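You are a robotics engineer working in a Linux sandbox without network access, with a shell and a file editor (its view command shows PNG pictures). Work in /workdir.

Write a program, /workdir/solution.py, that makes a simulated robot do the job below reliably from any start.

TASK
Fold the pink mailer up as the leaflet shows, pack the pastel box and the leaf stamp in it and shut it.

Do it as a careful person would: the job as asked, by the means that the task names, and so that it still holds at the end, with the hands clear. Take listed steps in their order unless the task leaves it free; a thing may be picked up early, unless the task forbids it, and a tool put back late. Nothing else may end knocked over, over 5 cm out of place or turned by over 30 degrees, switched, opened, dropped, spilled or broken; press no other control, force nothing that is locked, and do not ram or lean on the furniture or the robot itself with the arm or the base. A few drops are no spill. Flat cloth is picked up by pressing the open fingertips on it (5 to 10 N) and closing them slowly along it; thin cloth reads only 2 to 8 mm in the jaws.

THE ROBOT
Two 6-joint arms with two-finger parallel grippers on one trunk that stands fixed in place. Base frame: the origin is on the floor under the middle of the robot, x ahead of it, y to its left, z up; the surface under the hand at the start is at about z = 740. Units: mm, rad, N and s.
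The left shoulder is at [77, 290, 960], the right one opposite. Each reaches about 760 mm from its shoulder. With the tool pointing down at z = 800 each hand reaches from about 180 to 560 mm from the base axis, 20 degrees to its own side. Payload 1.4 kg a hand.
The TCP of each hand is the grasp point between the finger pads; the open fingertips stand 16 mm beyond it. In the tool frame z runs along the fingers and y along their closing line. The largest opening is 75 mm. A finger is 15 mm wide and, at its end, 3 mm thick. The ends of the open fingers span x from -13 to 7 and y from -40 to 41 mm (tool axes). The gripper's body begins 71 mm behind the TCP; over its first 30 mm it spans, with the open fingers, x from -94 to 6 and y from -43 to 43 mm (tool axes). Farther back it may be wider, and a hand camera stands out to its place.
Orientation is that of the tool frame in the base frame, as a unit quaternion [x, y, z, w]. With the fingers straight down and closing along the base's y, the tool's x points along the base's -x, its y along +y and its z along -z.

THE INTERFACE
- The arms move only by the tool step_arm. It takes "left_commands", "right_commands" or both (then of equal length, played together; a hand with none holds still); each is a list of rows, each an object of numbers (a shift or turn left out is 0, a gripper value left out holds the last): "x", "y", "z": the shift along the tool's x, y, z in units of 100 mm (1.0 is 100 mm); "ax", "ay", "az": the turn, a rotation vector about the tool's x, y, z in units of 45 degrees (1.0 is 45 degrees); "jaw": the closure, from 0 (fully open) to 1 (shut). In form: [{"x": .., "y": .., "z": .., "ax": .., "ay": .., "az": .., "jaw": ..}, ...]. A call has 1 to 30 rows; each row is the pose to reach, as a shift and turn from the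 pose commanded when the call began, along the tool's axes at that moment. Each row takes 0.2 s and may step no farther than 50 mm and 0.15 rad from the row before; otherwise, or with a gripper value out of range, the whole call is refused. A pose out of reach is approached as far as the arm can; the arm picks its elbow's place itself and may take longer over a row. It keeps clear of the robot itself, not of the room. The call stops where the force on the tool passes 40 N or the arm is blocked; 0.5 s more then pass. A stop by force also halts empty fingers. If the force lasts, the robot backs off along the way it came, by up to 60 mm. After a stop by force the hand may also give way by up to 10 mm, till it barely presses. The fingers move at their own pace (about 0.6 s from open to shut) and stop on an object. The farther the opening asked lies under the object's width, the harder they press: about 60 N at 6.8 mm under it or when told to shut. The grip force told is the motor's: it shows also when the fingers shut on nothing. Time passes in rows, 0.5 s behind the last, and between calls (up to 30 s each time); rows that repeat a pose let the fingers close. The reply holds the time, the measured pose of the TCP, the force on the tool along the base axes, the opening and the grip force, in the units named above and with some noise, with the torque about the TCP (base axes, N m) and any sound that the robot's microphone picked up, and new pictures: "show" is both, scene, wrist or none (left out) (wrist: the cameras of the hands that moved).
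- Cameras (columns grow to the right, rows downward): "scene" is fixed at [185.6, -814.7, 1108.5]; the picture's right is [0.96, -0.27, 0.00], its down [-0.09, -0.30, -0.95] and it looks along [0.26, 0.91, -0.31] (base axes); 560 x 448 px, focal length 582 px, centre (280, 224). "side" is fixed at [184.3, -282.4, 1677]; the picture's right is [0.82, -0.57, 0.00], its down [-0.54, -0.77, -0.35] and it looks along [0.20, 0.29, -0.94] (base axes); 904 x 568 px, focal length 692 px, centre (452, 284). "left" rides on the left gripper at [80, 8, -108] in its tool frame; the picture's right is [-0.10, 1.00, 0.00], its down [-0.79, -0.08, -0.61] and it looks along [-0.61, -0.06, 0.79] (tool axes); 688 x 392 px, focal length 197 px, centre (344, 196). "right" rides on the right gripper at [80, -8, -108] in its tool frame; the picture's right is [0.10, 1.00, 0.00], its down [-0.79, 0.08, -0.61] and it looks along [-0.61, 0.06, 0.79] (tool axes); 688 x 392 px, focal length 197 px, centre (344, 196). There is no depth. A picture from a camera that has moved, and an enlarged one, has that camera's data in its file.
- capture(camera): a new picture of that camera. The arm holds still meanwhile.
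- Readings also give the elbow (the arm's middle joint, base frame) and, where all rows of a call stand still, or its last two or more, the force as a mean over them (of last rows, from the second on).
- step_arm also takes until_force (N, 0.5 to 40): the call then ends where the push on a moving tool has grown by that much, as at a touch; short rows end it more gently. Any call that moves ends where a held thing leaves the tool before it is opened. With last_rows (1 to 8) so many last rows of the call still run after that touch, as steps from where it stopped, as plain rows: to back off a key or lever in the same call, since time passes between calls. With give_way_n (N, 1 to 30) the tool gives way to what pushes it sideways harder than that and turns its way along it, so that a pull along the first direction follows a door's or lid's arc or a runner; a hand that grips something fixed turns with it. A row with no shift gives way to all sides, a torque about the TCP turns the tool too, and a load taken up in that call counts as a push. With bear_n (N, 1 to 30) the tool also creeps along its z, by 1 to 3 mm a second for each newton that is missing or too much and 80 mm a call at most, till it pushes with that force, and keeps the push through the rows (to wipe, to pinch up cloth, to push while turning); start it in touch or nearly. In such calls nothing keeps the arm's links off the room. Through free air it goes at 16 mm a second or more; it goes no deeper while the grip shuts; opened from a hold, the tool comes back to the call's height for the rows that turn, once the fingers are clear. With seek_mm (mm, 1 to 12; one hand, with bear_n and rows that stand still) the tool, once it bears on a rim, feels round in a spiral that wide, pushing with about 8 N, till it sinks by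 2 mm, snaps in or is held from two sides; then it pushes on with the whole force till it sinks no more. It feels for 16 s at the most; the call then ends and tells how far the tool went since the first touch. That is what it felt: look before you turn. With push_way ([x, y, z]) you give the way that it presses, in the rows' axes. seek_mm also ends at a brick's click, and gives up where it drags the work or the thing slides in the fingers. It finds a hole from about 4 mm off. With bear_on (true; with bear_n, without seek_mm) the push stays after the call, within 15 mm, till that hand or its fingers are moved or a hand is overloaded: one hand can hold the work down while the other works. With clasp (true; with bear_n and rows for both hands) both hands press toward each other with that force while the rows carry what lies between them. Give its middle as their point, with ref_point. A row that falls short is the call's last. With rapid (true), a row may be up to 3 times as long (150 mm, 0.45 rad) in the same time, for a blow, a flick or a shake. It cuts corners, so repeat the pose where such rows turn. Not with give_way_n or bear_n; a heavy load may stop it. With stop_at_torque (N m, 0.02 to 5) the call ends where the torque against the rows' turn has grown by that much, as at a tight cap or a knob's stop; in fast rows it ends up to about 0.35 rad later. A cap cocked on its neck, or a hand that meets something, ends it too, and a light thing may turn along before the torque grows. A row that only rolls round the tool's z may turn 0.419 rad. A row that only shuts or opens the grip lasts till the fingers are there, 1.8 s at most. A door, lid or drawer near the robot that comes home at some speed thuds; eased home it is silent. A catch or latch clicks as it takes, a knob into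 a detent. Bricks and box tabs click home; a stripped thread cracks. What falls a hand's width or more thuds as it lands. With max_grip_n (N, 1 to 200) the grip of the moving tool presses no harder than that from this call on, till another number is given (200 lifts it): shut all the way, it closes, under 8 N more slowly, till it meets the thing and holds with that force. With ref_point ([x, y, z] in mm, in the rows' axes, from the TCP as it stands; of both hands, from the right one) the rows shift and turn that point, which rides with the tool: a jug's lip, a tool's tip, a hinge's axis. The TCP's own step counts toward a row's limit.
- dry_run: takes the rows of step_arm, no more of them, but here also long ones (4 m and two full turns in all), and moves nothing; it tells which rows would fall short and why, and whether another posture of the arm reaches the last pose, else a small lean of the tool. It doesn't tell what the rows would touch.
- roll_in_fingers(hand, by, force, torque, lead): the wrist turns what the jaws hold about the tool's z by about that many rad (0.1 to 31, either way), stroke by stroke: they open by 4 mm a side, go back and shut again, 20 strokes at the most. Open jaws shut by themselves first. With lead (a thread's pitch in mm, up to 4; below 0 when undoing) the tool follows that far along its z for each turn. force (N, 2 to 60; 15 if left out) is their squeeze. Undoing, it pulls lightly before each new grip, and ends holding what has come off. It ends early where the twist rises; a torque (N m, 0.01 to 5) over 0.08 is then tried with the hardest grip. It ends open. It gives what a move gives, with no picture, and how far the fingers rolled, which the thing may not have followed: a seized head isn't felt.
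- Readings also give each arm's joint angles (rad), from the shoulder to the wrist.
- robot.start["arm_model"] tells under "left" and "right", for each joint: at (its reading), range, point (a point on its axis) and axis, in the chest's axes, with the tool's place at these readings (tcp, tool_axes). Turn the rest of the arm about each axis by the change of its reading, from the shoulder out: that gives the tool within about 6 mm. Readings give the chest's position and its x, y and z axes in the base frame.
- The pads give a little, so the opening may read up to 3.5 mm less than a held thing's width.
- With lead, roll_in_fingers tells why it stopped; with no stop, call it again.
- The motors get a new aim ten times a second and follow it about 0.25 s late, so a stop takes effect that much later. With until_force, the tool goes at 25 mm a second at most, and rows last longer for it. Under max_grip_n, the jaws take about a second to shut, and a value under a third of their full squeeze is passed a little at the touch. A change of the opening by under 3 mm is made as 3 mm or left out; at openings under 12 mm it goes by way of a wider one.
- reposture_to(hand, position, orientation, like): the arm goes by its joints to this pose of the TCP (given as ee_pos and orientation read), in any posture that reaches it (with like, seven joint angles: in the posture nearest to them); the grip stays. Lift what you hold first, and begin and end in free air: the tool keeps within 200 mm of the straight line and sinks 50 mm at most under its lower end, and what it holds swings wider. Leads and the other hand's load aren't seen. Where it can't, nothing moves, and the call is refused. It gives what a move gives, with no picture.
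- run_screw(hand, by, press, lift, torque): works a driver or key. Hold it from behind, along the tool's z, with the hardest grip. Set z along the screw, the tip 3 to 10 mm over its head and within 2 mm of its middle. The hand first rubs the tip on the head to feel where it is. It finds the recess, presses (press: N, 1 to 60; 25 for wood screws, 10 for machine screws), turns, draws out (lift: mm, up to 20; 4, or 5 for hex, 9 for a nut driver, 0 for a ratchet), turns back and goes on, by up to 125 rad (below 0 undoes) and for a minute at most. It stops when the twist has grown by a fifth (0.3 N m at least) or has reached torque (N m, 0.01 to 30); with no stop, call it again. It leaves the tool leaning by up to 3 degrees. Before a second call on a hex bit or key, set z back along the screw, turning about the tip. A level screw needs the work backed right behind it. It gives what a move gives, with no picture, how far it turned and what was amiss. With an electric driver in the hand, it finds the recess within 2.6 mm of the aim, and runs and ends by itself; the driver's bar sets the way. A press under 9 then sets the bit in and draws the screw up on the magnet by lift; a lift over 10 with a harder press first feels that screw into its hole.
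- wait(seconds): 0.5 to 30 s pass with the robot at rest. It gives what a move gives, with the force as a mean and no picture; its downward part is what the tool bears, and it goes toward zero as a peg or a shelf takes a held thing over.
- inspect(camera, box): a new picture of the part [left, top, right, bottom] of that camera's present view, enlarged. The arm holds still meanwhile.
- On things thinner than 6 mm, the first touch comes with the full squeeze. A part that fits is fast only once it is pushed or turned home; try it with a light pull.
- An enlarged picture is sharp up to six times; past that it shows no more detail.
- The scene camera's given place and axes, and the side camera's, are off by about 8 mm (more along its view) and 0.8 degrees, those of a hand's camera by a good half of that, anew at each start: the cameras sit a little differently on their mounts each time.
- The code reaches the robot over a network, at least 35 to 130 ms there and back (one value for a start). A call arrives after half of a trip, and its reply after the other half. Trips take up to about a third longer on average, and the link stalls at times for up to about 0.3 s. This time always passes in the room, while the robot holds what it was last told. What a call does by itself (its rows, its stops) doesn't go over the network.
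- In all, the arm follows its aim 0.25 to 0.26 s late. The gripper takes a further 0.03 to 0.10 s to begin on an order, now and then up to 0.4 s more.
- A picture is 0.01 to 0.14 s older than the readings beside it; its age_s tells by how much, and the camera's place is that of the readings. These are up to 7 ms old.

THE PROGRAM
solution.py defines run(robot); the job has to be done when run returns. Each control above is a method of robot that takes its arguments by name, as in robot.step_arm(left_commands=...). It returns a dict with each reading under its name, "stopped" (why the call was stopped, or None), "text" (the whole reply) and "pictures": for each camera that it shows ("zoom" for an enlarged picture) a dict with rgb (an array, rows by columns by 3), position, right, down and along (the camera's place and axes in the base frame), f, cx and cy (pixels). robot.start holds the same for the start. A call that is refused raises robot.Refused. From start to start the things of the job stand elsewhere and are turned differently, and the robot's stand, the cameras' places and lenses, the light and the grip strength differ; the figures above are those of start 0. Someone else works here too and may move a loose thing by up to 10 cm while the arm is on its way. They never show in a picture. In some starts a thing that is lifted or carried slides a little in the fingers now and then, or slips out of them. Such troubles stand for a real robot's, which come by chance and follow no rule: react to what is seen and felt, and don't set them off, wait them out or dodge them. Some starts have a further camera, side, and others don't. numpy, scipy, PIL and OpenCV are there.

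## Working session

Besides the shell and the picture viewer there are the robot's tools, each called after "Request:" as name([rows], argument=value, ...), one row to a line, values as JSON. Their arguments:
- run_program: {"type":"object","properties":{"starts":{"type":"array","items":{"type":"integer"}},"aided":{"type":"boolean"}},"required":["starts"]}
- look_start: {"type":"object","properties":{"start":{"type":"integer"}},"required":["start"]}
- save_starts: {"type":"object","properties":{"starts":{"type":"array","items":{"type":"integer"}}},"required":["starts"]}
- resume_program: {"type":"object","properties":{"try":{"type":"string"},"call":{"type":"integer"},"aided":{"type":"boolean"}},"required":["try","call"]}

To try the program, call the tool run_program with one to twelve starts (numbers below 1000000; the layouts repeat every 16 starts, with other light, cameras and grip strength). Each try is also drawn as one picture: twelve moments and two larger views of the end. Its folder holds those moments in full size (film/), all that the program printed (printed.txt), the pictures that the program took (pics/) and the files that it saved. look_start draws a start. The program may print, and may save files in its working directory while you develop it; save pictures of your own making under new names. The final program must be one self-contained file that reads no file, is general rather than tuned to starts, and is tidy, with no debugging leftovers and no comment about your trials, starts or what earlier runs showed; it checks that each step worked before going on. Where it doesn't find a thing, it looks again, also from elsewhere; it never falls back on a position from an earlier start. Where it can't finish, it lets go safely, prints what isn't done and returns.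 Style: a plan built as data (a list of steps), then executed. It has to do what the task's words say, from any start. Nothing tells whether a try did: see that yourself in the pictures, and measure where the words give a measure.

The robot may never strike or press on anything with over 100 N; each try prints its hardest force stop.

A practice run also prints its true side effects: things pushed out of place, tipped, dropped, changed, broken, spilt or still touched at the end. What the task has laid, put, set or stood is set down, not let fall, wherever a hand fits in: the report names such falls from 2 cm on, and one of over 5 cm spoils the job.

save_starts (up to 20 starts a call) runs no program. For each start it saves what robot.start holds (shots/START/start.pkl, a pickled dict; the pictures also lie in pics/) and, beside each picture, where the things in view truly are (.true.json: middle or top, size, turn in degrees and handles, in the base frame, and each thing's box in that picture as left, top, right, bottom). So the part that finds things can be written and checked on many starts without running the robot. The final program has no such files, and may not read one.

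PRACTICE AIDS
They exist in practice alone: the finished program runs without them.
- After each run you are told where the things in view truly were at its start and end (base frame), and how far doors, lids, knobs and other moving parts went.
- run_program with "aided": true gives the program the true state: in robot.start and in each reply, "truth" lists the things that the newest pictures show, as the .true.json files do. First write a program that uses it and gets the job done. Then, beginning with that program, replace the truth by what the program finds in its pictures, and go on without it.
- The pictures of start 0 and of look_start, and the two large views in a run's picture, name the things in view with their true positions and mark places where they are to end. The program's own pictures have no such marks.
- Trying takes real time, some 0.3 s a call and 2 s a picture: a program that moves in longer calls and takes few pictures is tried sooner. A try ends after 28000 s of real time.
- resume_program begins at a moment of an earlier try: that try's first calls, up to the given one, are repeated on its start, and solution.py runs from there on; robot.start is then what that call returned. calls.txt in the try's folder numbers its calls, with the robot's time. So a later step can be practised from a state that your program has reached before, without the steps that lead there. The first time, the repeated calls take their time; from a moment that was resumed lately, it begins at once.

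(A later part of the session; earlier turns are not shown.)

View /workdir/v/a.png

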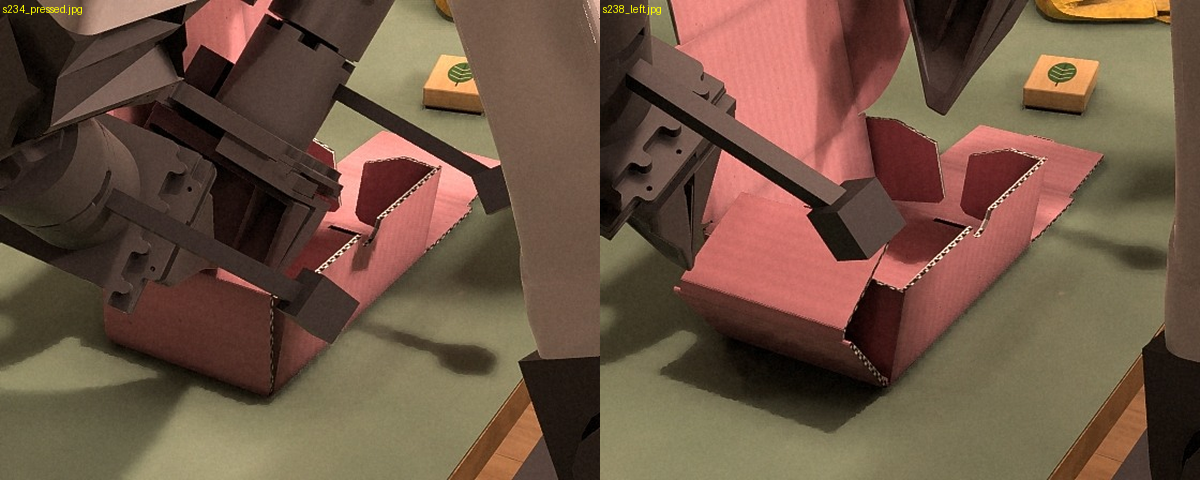

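```bash
cd /workdir && for i in 17 18 19 22 23 24 26 27; do echo "#### $i"; cat ex/$i.py; done; cat tools/dry.py; cat lg; grep -h "rw=" runs/037_start3/log.txt runs/038_start3/log.txt | cut -c1-150 | head -20
```

```text
#### 17
def experiment(job):
    g=job.rig; at=job.at; T=job.turned; W=lambda *v: way(job,*v); h='right'; v=-40; arm=job.arms[h]
    job.pose=job.pose+vec(-2,1,0)
    g.move({'left':[Aim(push=np.zeros(3)),Aim(at(20,80,80)),job.rest_pose('left')]})
    pin=at(-45,v,3)
    g.move({h:[Aim(at(-45,v,70),T(90,0,0),75,finger=-1),Aim(pin+UP*6)]})
    for k in range(5):
        step(job,'down',{h:[Aim(pin,T(90,3,0)),Aim(push=-UP*10)]},speed=6)
        step(job,'shut',{h:Aim(gap=69,shut=True)},hold=6,max_grip_n=7); job.note(flocal(job,h,-1))
        step(job,'lean',{h:[Aim(push=-UP*16),Aim(pin,T(90,-20,0),arm.width)]},speed=6,max_grip_n=12); job.note(flocal(job,h,-1))
        if arm.width>10: step(job,'lean',{h:Aim(pin,T(90,-42,0),arm.width)},speed=6); job.note(flocal(job,h,-1))
        else: step(job,'lean',{h:Aim(pin,T(90,-35,0),arm.width)},speed=6,max_grip_n=40); job.note(flocal(job,h,-1))
        w=arm.width
        step(job,'open',{h:[Aim(gap=75,shut=False),Aim(push=np.zeros(3)),Aim(pin+UP*4+W(3,0,0),T(90,0,0),75)]},speed=8,max_grip_n=200)
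        save(job,f'c{k}')
        if w<10: break
    r=g.call('wait',seconds=10); job.note('wait',truth_line(r))
    save(job,'up')
#### 18
def experiment(job):
    g=job.rig; at=job.at; T=job.turned; W=lambda *v: way(job,*v); h='right'; v=-65; arm=job.arms[h]
    job.pose=job.pose+vec(-1,1,0.5)
    step(job,'up',{h:[Aim(at(-45,v,80)),Aim(at(-100,v,80),T(90,0,10),0,finger=0),Aim(at(-100,v,40))]},speed=20)
    g.move({'left':[Aim(at(80,60,60),T(-90,10,-30),66),Aim(at(80,60,10))]})
    step(job,'hold',{'left':[Aim(at(80,60,5),T(-90,0,-30)),Aim(push=W(0,0,-20))]},speed=6)
    save(job,'hold')
    def face(a,r=40,k=1):
        c,s=math.cos(a*DEG),math.sin(a*DEG)
        return Aim(at(-51.6-r*c-4*s,v,1.5+r*s-4*c),push=W(s,0,c)*k*np.clip((a-60)/60,0,1)*4)
    for a in (75,90,105,120,135,150,165,178):
        step(job,f'a{a}',{h:[face(a)]},speed=4)
    step(job,'back',{h:[face(150,k=.6),face(120,k=.3),face(90,k=0),face(60,k=0)]},speed=8)
    snap(job,'end')
    save(job,'up')
#### 19
def experiment(job):
    g=job.rig; at=job.at; T=job.turned; W=lambda *v: way(job,*v); h='right'; v=-65; arm=job.arms[h]
    def face(a,r=40,k=1):
        c,s=math.cos(a*DEG),math.sin(a*DEG)
        return Aim(at(-51.6-r*c-4*s,v,1.5+r*s-4*c),push=W(s,0,c)*k*np.clip((a-60)/60,0,1)*4)
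    for t in (0,0,0,10,30,60,120):
        step(job,f'fold',{h:[face(a) for a in (75,90,105,120,135,143)]},speed=8)
        for k in range(-(-t//30)): r=g.call('wait',seconds=min(t,30))
        step(job,f'back {t}',{h:[face(120,k=.3),face(90,k=0),face(60,k=0)]},speed=12)
    r=g.call('wait',seconds=30); job.note('wait',truth_line(r))
    save(job,'up')
#### 22
def experiment(job):
    g=job.rig; Z=np.zeros(3); b=job.box
    h='right'; arm=job.arms[h]
    for v,grip,d,phi in ((-98,7,13,1),(-98,9,13,0),(-103,7,13,1)):
        b=sync(job)
        pin=b.at(51.6-d,v,3)
        def lean(a):
            e=vec(d+58.5*math.cos(a*DEG),58.5*math.sin(a*DEG)-2)
            return b.turned(-90,math.degrees(math.atan2(e[1],e[0])),0),np.linalg.norm(e)
        R,w=lean(-phi); fin=-np.sign(R[:,1]@b.way(1,0,0))
        g.move({h:[Aim(pin+UP*40,R,75,finger=fin),Aim(pin+UP*8)]}); g.settle(h)
        step(job,'down',{h:[Aim(pin,R,75),Aim(push=-UP*12)]},speed=4); job.note(flocal(job,h,-fin))
        step(job,'shut',{h:Aim(gap=w,shut=True)},hold=5,max_grip_n=grip); job.note(flocal(job,h,-fin));zoom(job,'shut',h,(230,110,460,240))
        step(job,'press',{h:Aim(push=-UP*22)}); job.note(flocal(job,h,-fin))
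        for a in (4,8,12,18,25,32):
            R,w=lean(a); job.box=b.folded({'back':a})
            step(job,f'a{a}',{h:Aim(pin,R,w)},speed=3); job.note(flocal(job,h,-fin))
            if a==8: zoom(job,'a8',h,(230,110,460,240))
            if arm.width<w-10: break
        else:
            save(job,'n'); break
        step(job,'open',{h:[Aim(gap=75,shut=False),Aim(),Aim(push=Z),Aim(pin+UP*20)]},hold=2,max_grip_n=200,speed=10)
#### 23
def about(aim,point,axis,angle,turn=None):
    Q=rot(axis*angle*DEG); T=Q if turn is None else rot(axis*turn*DEG)
    return Aim(point+Q@(aim.p-point),T@aim.R)
def experiment(job):
    g=job.rig; Z=np.zeros(3); b=sync(job); V=b.way(0,1,0)
    R=b.turned(-90,0,-35); foot=b.at(-51.6,50,3+tip_depth(R)+1)
    g.move({'left':[Aim(foot+vec(0,0,100)+b.way(-10,0,0),R,36,finger=0),Aim(foot+b.way(0,0,6))]})
    step(job,'shut',{'left':[Aim(foot),Aim(gap=3,shut=True)]},hold=5,max_grip_n=40)
    step(job,'pin',{'right':[Aim(b.at(78,-55,80),b.turned(90,0,32),30),Aim(b.at(78,-55,9)),Aim(b.at(78,-55,6),push=-UP*15)]},speed=25)
    hinge=b.at(51.6,0,1.5); a0=Aim(foot,R)
    for a in (15,30,45,60):
        step(job,f'lift{a}',{'left':about(a0,hinge,V,a,a*0.35)},speed=8)
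    snap(job,'lift',half=220)
    g.call('wait',seconds=8)
    step(job,'ease',{'left':[about(a0,hinge,V,a,a*0.35) for a in (45,33)]},speed=10)
    step(job,'off',{'right':[Aim(push=Z),Aim(b.at(70,-100,100)),Aim(b.at(50,-220,130))]},speed=30)
    step(job,'lower',{'left':[about(a0,hinge,V,a,a*0.35) for a in (20,10,0)]},speed=10)
    save(job,'low')
    ax=b.at(-51.6,0,1.5)
    for a in (0,20,35,46,50):
        w=about(a0,ax,V,a); w.push=-UP*8
        step(job,f'over{a}',{'left':w},speed=6)
    snap(job,'over',half=220)
    g.call('wait',seconds=8)
    step(job,'back',{'left':about(a0,ax,V,-5)},speed=8)
    step(job,'open',{'left':Aim(gap=30,shut=False)},hold=2,max_grip_n=200)
    save(job,'fb')
#### 24
def experiment(job):
    g=job.rig; b=sync(job)
    R=b.turned(0,15,66)
    step(job,'rod',{'right':[Aim(b.at(110,-190,110),R,0),Aim(b.at(138,-165,25)),Aim(b.at(138,-100,16))]},speed=25)
    snap(job,'rod',half=220)
    step(job,'up',{'left':[Aim(push=Z),Aim(b.at(-55,70,110))]},speed=25); b=sync(job)
    step(job,'hold',{'left':[Aim(b.at(5,20,110),b.turned(-90,12,-30),44),Aim(b.at(5,20,30)),Aim(b.at(5,20,8)),Aim(push=-UP*20)]},speed=15); b=sync(job)
    def rod(a,r=95,v=-85):
        off=np.interp(a,[25,60,90],[20,14,7])
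        return Aim(b.folded({'back':a}).at(51.6+r,v,-off,'back'),b.turned(0,np.interp(a,[30,90],[15,0]),np.interp(a,[30,90],[66,52])))
    for a in (30,45,60,75,90,105,115):
        job.box=b.folded({'back':a})
        step(job,f'a{a}',{'right':rod(a)},speed=8)
        if a==60: snap(job,'a60',half=220)
    snap(job,'up',half=220)
    save(job,'b105')
    g.call('wait',seconds=8)
    step(job,'ret',{'right':[rod(a) for a in (90,75,60,45)]},speed=12)
    save(job,'b60')
#### 26
def experiment(job):
    g=job.rig; b=sync(job)
    step(job,'hold',{'left':[Aim(push=Z),Aim(b.at(-5,50,90)),Aim(b.at(-10,170,110),b.turned(-20,10,-25)),Aim(b.at(-5,143,70),b.turned(90,0,-22),68),Aim(b.at(-5,143,12)),Aim(b.at(-5,143,6)),Aim(push=-UP*22)]},speed=25); b=sync(job)
    def rod(a):
        I=lambda *x: np.interp(a,[50,70,90,110,135],x)
        m=b.folded({'back':a})
        return Aim(m.at(51.6+I(105,115,130,130,120),I(-70,-55,-10,20,20),-I(10,7,5,4,4),'back'),b.turned(0,I(8,0,0,5,10),I(66,60,42,25,15)),push=m.way(0,0,1,'back')*I(1,2,2,2,2))
    for a in (50,70,90,105,120,141):
        job.box=b.folded({'back':min(a,135)})
        step(job,f'a{a}',{'right':rod(a)},speed=10)
    g.call('wait',seconds=10)
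    job.box=b.folded({'back':81})
    step(job,'ret',{'right':[Aim(rod(a).p,rod(a).R,push=Z) for a in (120,105,90,75,68)]+[Aim(b.at(110,-200,130))]},speed=14)
    save(job,'b80')
    if not DRY: b=sync(job)
    else: b=job.box
    def hold(h):
        s=SIDE[h]; R=b.turned(-s*90,0,-s*35)
        step(job,'hold',{h:[Aim(b.at(0,s*120,130),R,60,Z,0),Aim(b.at(0,s*45,90)),Aim(b.at(0,s*45,15)),Aim(b.at(0,s*45,7)),Aim(push=-UP*18)]},speed=25)
    g.move({'left':[Aim(push=Z),Aim(b.at(-10,190,110)),Aim(b.at(-10,180,130),b.turned(0,20,-30))]})
    hold('left')
    def ears(h):
        s=SIDE[h]
        for wall,k in (('back',1),('front',-1)):
            name=f'{h} {wall} ear'
            def at(e,f=1.3,up=0):
                m=job.box.folded({name:e}); I=lambda *x: np.interp(e,[0,45,90,150],x)
                R=b.turned(s*85,0,-s*20) if k<0 else b.turned(s*85,I(0,5,20,25),-s*I(32,32,28,22))
                return Aim(m.at(k*(51.6+16),s*(85+38),-I(3,4,6,5),name)+UP*up,R,0,m.way(0,0,1,name)*f)
            a=at(-20,0)
            step(job,name,{h:[Aim(a.p+b.way(0,s*50,70),a.R,0),a]},speed=30)
            for e in (45,90,125,155):
                job.box=job.box.folded({name:e})
                step(job,f'e{e}',{h:[at(e-22),at(e)]},speed=8)
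            g.call('wait',seconds=3)
            job.box=job.box.folded({name:85})
            a=at(75,0)
            step(job,'ret',{h:[at(120,0),at(95,0),a,Aim(a.p+b.way(0,s*70,60))]},speed=14)
    ears('right'); snap(job,'ears',half=200)
    save(job,'re')
#### 27
def experiment(job):
    g=job.rig; b=look(job)
    leave(job,'left'); hold_strip(job,'right'); b=look(job)
    ears(job,'left'); b=look(job)
    nudge(job,'left'); look(job)
    leave(job,'right'); hold_floor(job,'right'); look(job); save(job,'ears')
    g.move({'left':Aim(b.at(-15,200,120),b.turned(0,20,-25))})
    pinch_strip(job,'left')
    b=look(job); save(job,'pinched')
"""Runs solution.py (with RESUME state) on a kinematic mock; prints clearances per tagged step. args: -v"""
import os,sys,numpy as np
sys.path.append('/workdir/tools'); from shape import *
from scipy.spatial import cKDTree
os.makedirs('/tmp/dry',exist_ok=True); src=open('/workdir/solution.py').read(); os.chdir('/tmp/dry')
import types; M=types.ModuleType('sol'); sys.modules['sol']=M; exec(src,M.__dict__)
class Mock:
    start=None
    def __init__(s): s.job=None
    def reply(s,**k):
        r=dict(stopped=None,text='',truth=[])
        for n,a in s.job.arms.items():
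            r[n+'_joint angles']=np.insert(a.wanted+a.way*M.PLAY,2,0); r[n+'_gripper_width']=a.aim.gap; r[n+'_ft_force']=-a.aim.push; r[n+'_gripper_force']=0
        r.update(k); return r
    def step_arm(s,**k): return s.reply()
    reposture_to=wait=dry_run=step_arm
    def pic(s,c):
        a=s.job.arms.get(c)
        if a: p,R=M.forward(a.side,a.wanted); p,R=p+R@M.LENS[c][0],R@M.LENS[c][1]
        else: p,R=s.job.scene.p,s.job.scene.R
        return dict(rgb=np.zeros((392,688,3),np.uint8),position=p,right=R[:,0],down=R[:,1],along=R[:,2],f=197,cx=344,cy=196)
    def capture(s,camera): return s.reply(pictures={camera:s.pic(camera)})
    def inspect(s,camera,box): return s.reply(pictures={'zoom':s.pic(camera)})
m=Mock(); job=M.load(m,M.RESUME); m.job=job; M.DRY=True
REC={n:[] for n in M.SIDE}; cmd=M.Arm.command; mv=M.Rig.move; V='-v' in sys.argv; LAST={}
def command(a,aim):
    r=cmd(a,aim); REC[a.name].append((aim,a.wanted)); return r
M.Arm.command=command
def geo(n,aim,q):
    H=hand_points(aim.gap); return H,aim.middle()+H@aim.R.T,*arm_balls(M,M.SIDE[n],q)
def move(g,paths,*a,**k):
    for n in REC: REC[n].clear()
    r=mv(g,paths,*a,**k); N=max(map(len,REC.values())); hh=bm=tb=999; room=(9,)
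    for i in sorted(set(range(0,N,2))|{N-1}):
        G={}
        for n in REC:
            aim,q=REC[n][i] if REC[n] else (g.arms[n].aim,g.arms[n].wanted); G[n]=H,P,C,R=geo(n,aim,q)
            if REC[n]:
                bm=min(bm,beam(P).min(),(beam(C)-R)[:3].min()); tb=min(tb,P[H[:,2]<-25,2].min()-740,(C[:,2]-R).min()-740)
                mg=np.minimum(q-M.JOINT_LOW,M.JOINT_HIGH-q); mg[2]=min(mg[2],q[2]-.4); room=min(room,(round(mg.min(),2),n[0]+str(mg.argmin()+1)))
        (_,P,C,R),(_,P2,C2,R2)=G.values(); t,t2=cKDTree(P),cKDTree(P2)
        hh=min(hh,t.query(P2)[0].min(),(t.query(C2)[0]-R2).min(),(t2.query(C)[0]-R).min(),(np.linalg.norm(C[:,None]-C2,axis=-1)-R[:,None]-R2).min())
    near=''
    if hasattr(job,'box'):
        for n in REC:
            H,P,C,R=G[n]; far=H[:,2]<-20; pg=panel_gap(M,job.box,P[far]); items=' '.join(f"{n[0]}:{p.replace('right ','r').replace('left ','l')}={d:.0f}@d{-H[far][k][2]:.0f}" for p,(d,k) in pg.items() if d<4 and (-H[far][k][2]>30 or n not in paths))
            if n in paths or items!=LAST.get(n): near+=items+' '
            LAST[n]=items
        near=near.strip()
    if V or hh<30 or bm<15 or tb<10 or room[0]<0.05 or near:
        print(f"{g.n} {getattr(job,'tag','')}: room {float(room[0])} {room[1]} hands {hh:.0f} beam {bm:.0f} table {tb:.0f} {near}")
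    return r
M.Rig.move=move
try: M.experiment(job); print('dry ok',job.rig.n)
except Exception:
    import traceback; print(traceback.format_exc()[-500:]); print(getattr(job,'tag','')); sys.exit(1)
#!/bin/bash
# log of the newest run
d=$(ls -d runs/* | sort | tail -1); cut -c1-${1:-240} $d/log.txt | sed -E 's/ [a-zA-Z]+=-?[01]\.[0-9]//g; s/\[ +/[/g; s/  +/ /g; s/,74[0-3] / /; s/ t0 / /' ; echo $d
[149] rod M431,-44,745 -2 t4 B=22.4 F=78.4 lfe=-1.4 lo=0.6 rbe=0.9 rw=0.7 | R [ 137.5 -100.     9.7] miss [-0.5 -0.  -2.3] f [ 0.3  0.1 -0.1] w 0.0 
[150] rod M431,-44,745 -2 t4 B=22.4 F=78.4 lfe=-1.4 lo=0.6 rbe=0.9 rw=0.7 | L [-49.   43.5   2.8] R [ 137.5 -100.     9.7]
[151] a30 M435,-36,743 2 t1 B=22.9 F=78.4 lfe=-1.4 lo=0.9 rbe=0.9 rw=1.9 | R [144.2 -86.1  26.7] miss [ 0.  -1.1 -4.5] f [-0.7 -0.1 -0.1] w 0.0 
[152] a45 M430,-32,749 2 t7 B=23.1 F=78.4 lfe=-1.4 lo=1.1 rbe=0.9 rw=1.9 | R [130.8 -86.1  52.6] miss [-0.8 -1.1 -3.3] f [-0.6  0.1 -0.4] w 0.0 
[153] a60 M430,-30,746 2 t5 B=21.0 F=78.5 L=-0.7 lfe=-1.4 rbe=0.9 rw=1.3 | R [111.  -85.4  73.4] miss [-1.5 -0.4 -2.6] f [-0.6 -0.3  0.4] w 0.0 
[154] a60 M430,-30,746 2 t5 B=21.0 F=78.5 L=-0.7 lfe=-1.4 rbe=0.9 rw=1.3 | L [-49.3  43.2   2.8] R [111.  -85.4  73.4]
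[155] a75 M430,-30,746 2 t4 B=21.0 F=78.5 lfe=-1.4 rbe=0.9 rw=1.3 | R [ 84.9 -86.1  87.6] miss [-2.9 -1.1 -2.6] f [ 0.1  0.3 -0. ] w 0.0 
[156] a90 M430,-30,746 2 t4 B=21.0 F=78.5 lfe=-1.4 rbe=0.9 rw=1.3 | R [ 58.8 -85.3  94.6] miss [-1.3 -0.3 -1.9] f [0.3 0.1 0.2] w 0.0 
[157] a105 M430,-30,746 2 t4 B=21.0 F=78.5 lfe=-1.4 rbe=0.9 rw=1.3 | R [ 35.4 -86.1  93.3] miss [ 0.2 -1.1 -2.2] f [-0.5  0.1 -0.1] w 0.0 
[161] ret M430,-30,746 2 t4 B=21.0 F=78.5 L=-0.7 lfe=-1.4 rbe=0.9 rw=1.3 | R [132.3 -84.7  58.4] miss [0.8 0.3 2.5] f [ 0.1 -0.1  0.4] w 0.0 
[147] rod M392,-27,741 -1 t0 B=23.3 F=81.4 lfe=-1.4 lo=0.6 rbe=0.9 rw=0.7 | R [136.6 -99.7  14.8] miss [-1.4  0.3 -1.2] f [-0.2 -0.2 -0.1] w 0.0 
[148] rod M392,-27,741 -1 t0 B=23.3 F=81.4 lfe=-1.4 lo=0.6 rbe=0.9 rw=0.7 | L [-62.6  54.9   4.7] R [136.6 -99.7  14.8]
[149] up M392,-27,744 -1 t2 B=23.3 F=81.4 lfe=-1.4 lo=0.6 rbe=0.9 rw=0.7 | L [-56.   69.2 111.1] miss [-1.  -0.8  1.1] f [ 0.2  0.1 -0. ] w 30.4 
[150] hold M392,-27,741 -1 t0 B=23.2 F=81.3 lfe=-1.4 lo=0.6 rbe=0.9 rw=0.7 | L [-3.2 24.7  4.8] miss [-8.2  4.7 -3.2] f [  1.3  -1.1 -21.2] w 43.8 
[151] a30 M392,-27,741 -1 t0 B=26.1 F=81.3 lfe=-1.4 lo=0.6 rbe=0.9 rw=4.7 | R [142.9 -93.1  20.6] miss [ -1.3  -8.1 -10.5] f [0.1 2.4 0. ] w 0.0 
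[152] a45 M393,-27,741 -1 t0 B=35.6 F=81.3 lfe=-1.4 lo=0.6 rbe=0.9 rw=13.9 | R [128.5 -93.6  40.1] miss [ -3.1  -8.6 -15.8] f [0.5 2.2 1.1] w 0.0 
[153] a60 M393,-27,741 0 t0 B=45.7 F=81.3 L=0.5 lfe=-1.4 lo=0.6 rbe=0.9 rw=24.6 | R [110.8 -93.1  56.4] miss [ -1.7  -8.1 -19.6] f [-0.5  0.8  3. ] w 
[154] a60 M393,-27,741 0 t0 B=45.7 F=81.3 L=0.5 lfe=-1.4 lo=0.6 rbe=0.9 rw=24.7 | L [-3.  24.6  4.9] R [110.8 -93.1  56.4]
[155] a75 M393,-27,741 0 t0 B=56.1 F=81.3 L=0.8 lfe=-1.4 lo=0.6 rbe=0.9 rw=34.0 | R [ 91.1 -95.1  69.8] miss [  3.4 -10.1 -20.4] f [-1.6  0.7  3.5] w 
[156] a90 M393,-27,741 0 t0 B=73.2 F=81.3 L=2.4 lfe=-1.4 lo=0.6 rbe=0.9 rw=34.0 | R [ 70.2 -96.6  83.5] miss [ 10.1 -11.6 -13. ] f [-2.   2.1  1.7] w 
```

```bash
cd /workdir && for d in $(grep -l "a178" runs/*/log.txt); do echo $d; cut -c1-200 $d | tail -12; done; for d in $(grep -l "fold 120\|back 120" runs/*/log.txt); do echo $d; cut -c1-170 $d | tail -16; done; grep -h "a141\|a120\|ret" runs/040_start3/log.txt | cut -c1-200 | head -4
```

```text
runs/030_start3/log.txt
[87] lean M379,-62,747 -4 t7 B=6.6 F=113.1 lo=0.8 ro=0.9 | L [-110.7  385.6  264.4] R [-45.5 -37.2  13.5] [-10.2  -4.3  15.3] 2.6 
[88] wait M380,-62,742 -5 t0 F=119.7 lo=0.8 ro=0.9
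[89] open M378,-63,742 -5 t0 F=68.5 lo=0.5 ro=0.5 | L [-110.9  385.5  265.4] R [-83.5 -40.3   7.2] [ 4.   2.4 -2.3] 74.9 
[90] up M378,-63,742 -5 t0 F=68.5 lo=0.5 ro=0.5 | L [-110.9  385.5  265.4] R [-99.7 -65.8  39.1] [-0.9  0.2  1.9] 0.0 
[92] hold M378,-63,741 -5 t0 F=68.5 lo=0.5 ro=0.5 | L [67.2 50.3  1.8] R [-100.4  -66.4   38.7] [ 0.3 -1.8 20.9] 65.9 
[93] a90 M378,-63,742 -5 t0 F=104.6 lo=0.5 ro=0.5 | L [66.5 50.2  1.8] R [-35.5 -61.4  52.8] [-2.6 -0.2 -0.5] 0.0 
[94] a120 M378,-63,741 -5 t0 F=69.3 lo=0.5 ro=0.5 | L [66.5 50.2  1.8] R [ 42.8 -53.1  58.9] [-4.7 -1.3  0.5] 0.0 
[95] a150 M378,-63,741 -5 t0 F=69.3 ro=0.5 | L [66.9 50.6  1.8] R [ 42.1 -49.6  46.8] [-7.3 -6.2 16.6] 0.0 
[96] a170 M378,-63,741 -5 t0 F=69.3 ro=0.5 | L [67.2 50.6  1.6] R [ 34.8 -44.1  38.5] [ -9.3 -10.   27.3] 0.0 
[97] a178 M378,-63,742 -5 t0 F=69.3 lw=0.5 ro=0.5 | L [67.8 50.4  2. ] R [ 31.5 -40.6  36.1] [-10.6 -14.6  32.2] 0.0 
[98] back M378,-63,741 -5 t0 F=51.9 lw=0.5 ro=0.5 | L [66.6 50.3  2.1] R [-74.4 -64.6  42.1] [ 3.7  2.2 -1.1] 0.0 
[99] end M378,-63,741 -5 t0 F=51.9 lw=0.5 ro=0.5 | L [66.6 50.3  2.1] R [-74.4 -64.6  42.1]
runs/031_start3/log.txt
[85] up M372,-63,742 -4 t0 F=63.5 | R [-99.8 -65.6  39.4] miss [ 0.2 -0.6 -0.6] f [-0.3 -0.1  0.9] w 0.0 
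[87] hold M372,-63,742 -4 t0 F=63.5 | L [76.2 60.4  1.7] miss [-3.8  0.4 -3.3] f [  0.6  -0.1 -19.1] w 65.9 
[88] a75 M372,-63,742 -4 t0 F=80.2 | R [-68.2 -65.3  40.6] miss [-2.4 -0.3  1.5] f [ 1.8  0.3 -2.1] w 0.0 
[89] a90 M372,-63,742 -4 t0 F=94.1 | R [-52.8 -65.5  41.7] miss [ 2.8 -0.5  0.2] f [1.8 0.2 0.1] w 0.0 
[90] a105 M372,-63,742 -4 t0 F=103.3 | R [-43.3 -65.3  41.5] miss [ 1.8 -0.3  0.4] f [ 2.8  0.2 -1. ] w 0.0 
[91] a120 M372,-63,742 -4 t0 F=117.9 | R [-33.9 -65.8  37.2] miss [ 1.2 -0.8 -0.9] f [ 3.4  0.3 -1.8] w 0.0 
[92] a135 M372,-63,742 -4 t0 F=133.5 | R [-25.1 -65.6  31.7] miss [ 1.1 -0.6 -0.9] f [ 2.7  0.1 -2. ] w 0.0 
[93] a150 M372,-63,741 -4 t0 F=137.0 lfe=-4.1 rfe=-4.1 | R [-23.2 -65.5  29.4] miss [-4.2 -0.5  4.4] f [ 2.9  0.2 -7. ] w 0.0 
[94] a165 M372,-63,741 -4 t0 F=141.6 lfe=-13.6 rfe=-13.6 | R [-21.5 -65.2  26.5] miss [-7.5 -0.2 10.8] f [  3.5   0.6 -12.7] w 0.0 
[95] a178 M372,-63,741 -4 t0 F=145.4 lfe=-23.0 rfe=-23.0 | R [-20.7 -65.1  23.7] miss [-9.  -0.1 16.8] f [  3.7   1.  -17.5] w 0.0 
[96] back M372,-63,742 -4 t0 F=80.9 lfe=-8.4 rfe=-8.4 | R [-75.4 -64.8  34.3] miss [-0.4  0.2  0.1] f [ 0.1 -0.  -0.4] w 0.0 
[97] end M372,-63,742 -4 t0 F=80.9 lfe=-8.4 rfe=-8.4 | L [76.5 60.3  2.1] R [-75.4 -64.8  34.3]
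runs/032_start3/log.txt
[88] fold M372,-63,742 -4 t0 F=135.3 lfe=-1.6 rfe=-1.5 | R [-24.1 -65.8  30.5] miss [-2.1 -0.8  1.7] f [ 2.7  0.1 -4.5] w 0.0 
[89] back 0 M372,-63,742 -4 t0 F=73.6 lfe=-1.4 rfe=-1.4 | R [-75.5 -65.9  34.2] miss [-0.4 -0.9  0.1] f [ 0.1  0.1 -0. ] w 0.0 
[90] fold M372,-63,742 -4 t0 F=135.3 lfe=-1.7 rfe=-1.7 | R [-26.9 -66.2  27.7] miss [-4.8 -1.2 -1.1] f [ 2.9 -0.2 -2.5] w 0.0 
[91] back 0 M372,-63,742 -4 t0 F=72.9 lfe=-1.4 rfe=-1.4 | R [-75.9 -65.3  33.5] miss [-0.9 -0.3 -0.6] f [ 0.  -0.   0.2] w 0.0 
[92] fold M373,-63,742 -4 t0 F=135.1 lfe=-1.5 rfe=-1.5 | R [-27.7 -66.7  27.3] miss [-5.6 -1.7 -1.4] f [ 2.8 -0.1 -2.6] w 0.0 
[93] back 0 M373,-63,742 -4 t0 F=74.3 lfe=-1.4 rfe=-1.4 | R [-75.7 -64.8  34. ] miss [-0.7  0.2 -0.2] f [-0.1 -0.1 -0.1] w 0.0 
[94] fold M373,-63,742 -4 t0 F=135.3 lfe=-1.7 rfe=-1.7 | R [-25.7 -65.2  28.9] miss [-3.7 -0.2  0.1] f [ 2.9 -0.2 -3.5] w 0.0 
[96] back 10 M373,-63,742 -4 t0 F=80.4 lfe=-1.3 rfe=-1.3 | R [-75.6 -66.   34.9] miss [-0.5 -1.   0.7] f [ 0.1  0.1 -0.5] w 0.0 
[97] fold M373,-63,741 -4 t0 F=136.0 lfe=-2.4 rfe=-2.4 | R [-24.  -64.8  29.3] miss [-1.9  0.2  0.5] f [ 2.7 -0.1 -3.8] w 0.0 
[99] back 30 M373,-63,742 -4 t0 F=81.2 lfe=-1.1 rfe=-1.1 | R [-75.8 -65.3  34.5] miss [-0.7 -0.3  0.3] f [ 0.2 -0.  -0.1] w 0.0 
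[100] fold M373,-64,742 -4 t0 F=135.9 lfe=-2.5 rfe=-2.5 | R [-22.7 -64.3  30.3] miss [-0.7  0.7  1.5] f [ 2.7 -0.1 -4.2] w 0.0 
[103] back 60 M374,-64,742 -4 t0 F=81.5 lfe=-1.0 rfe=-1.0 | R [-75.9 -65.7  34.1] miss [-0.8 -0.7 -0. ] f [ 0.  -0.1  0.5] w 0.0 
[104] fold M374,-64,742 -4 t0 F=135.7 lfe=-2.2 rfe=-2.2 | R [-23.  -64.4  29.6] miss [-0.9  0.6  0.8] f [ 2.8 -0.  -4. ] w 0.0 
[109] back 120 M375,-64,742 -3 t0 F=81.5 lfe=-1.0 rfe=-1.0 | R [-75.  -65.9  34. ] miss [ 0.1 -0.9 -0.1] f [-0.2  0.1  0.3] w 0.0 
[110] wait M375,-64,742 -3 t0 F=81.4 lfe=-1.0 rfe=-1.0
[169] a120 M392,-27,742 -1 t0 B=121.3 F=81.3 L=4.9 T=-1.1 lbe=-1.4 lfe=-1.4 lt=2.5 rw=26.5 | R [-12.1  19.  110.3] miss [-5.4 -1.  -3. ] f [-1.1 -0.3 -0.3] w 0.0 
[170] a141 M392,-27,742 -1 t0 B=136.3 F=81.2 L=9.7 T=-1.1 lbe=-2.1 lfe=-1.4 lt=2.5 rw=26.5 | R [-38.3  19.8  81.4] miss [-0.1 -0.2  0.1] f [-1.2  0.  -2.1] w 0.0 
[172] ret M392,-27,742 -1 t0 B=79.2 F=81.2 lbe=-1.2 lfe=-1.3 lt=2.5 rbe=-1.2 rw=26.5 | R [ 110.4 -199.2  132.2] miss [0.4 0.8 2.2] f [ 0.1 -0.2 -0.1] w 0.0 
[181] ret M392,-28,741 -1 t0 B=70.2 F=81.2 lbe=-1.2 lfe=-1.3 lt=1.3 rbe=87.7 rw=26.5 | R [  20.7 -171.6   83.6] miss [ 0.4 -0.2 -0.1] f [-0.2 -0.1  0.2] w 0.0 
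```

```bash
cd /workdir && ls dev ex tools && wc -l dev/*.py
```

```text
dev:
a_geom.py
b_arm.py
c_pic.py
d_flat.py
e_model.py
h_job.py
z_dev.py

ex:
1.py
10.py
11.py
12.py
13.py
14.py
15.py
16.py
17.py
18.py
19.py
2.py
20.py
21.py
22.py
23.py
24.py
25.py
26.py
27.py
28.py
29.py
3.py
30.py
31.py
32.py
33.py
34.py
35.py
4.py
5.py
6.py
7.py
8.py
9.py

tools:
carve.py
dry.py
geo.py
lib.py
mont.py
rect.py
shape.py
show.py
summ.py
   60 dev/a_geom.py
  283 dev/b_arm.py
   91 dev/c_pic.py
  140 dev/d_flat.py
   70 dev/e_model.py
  111 dev/h_job.py
  225 dev/z_dev.py
  980 total
```

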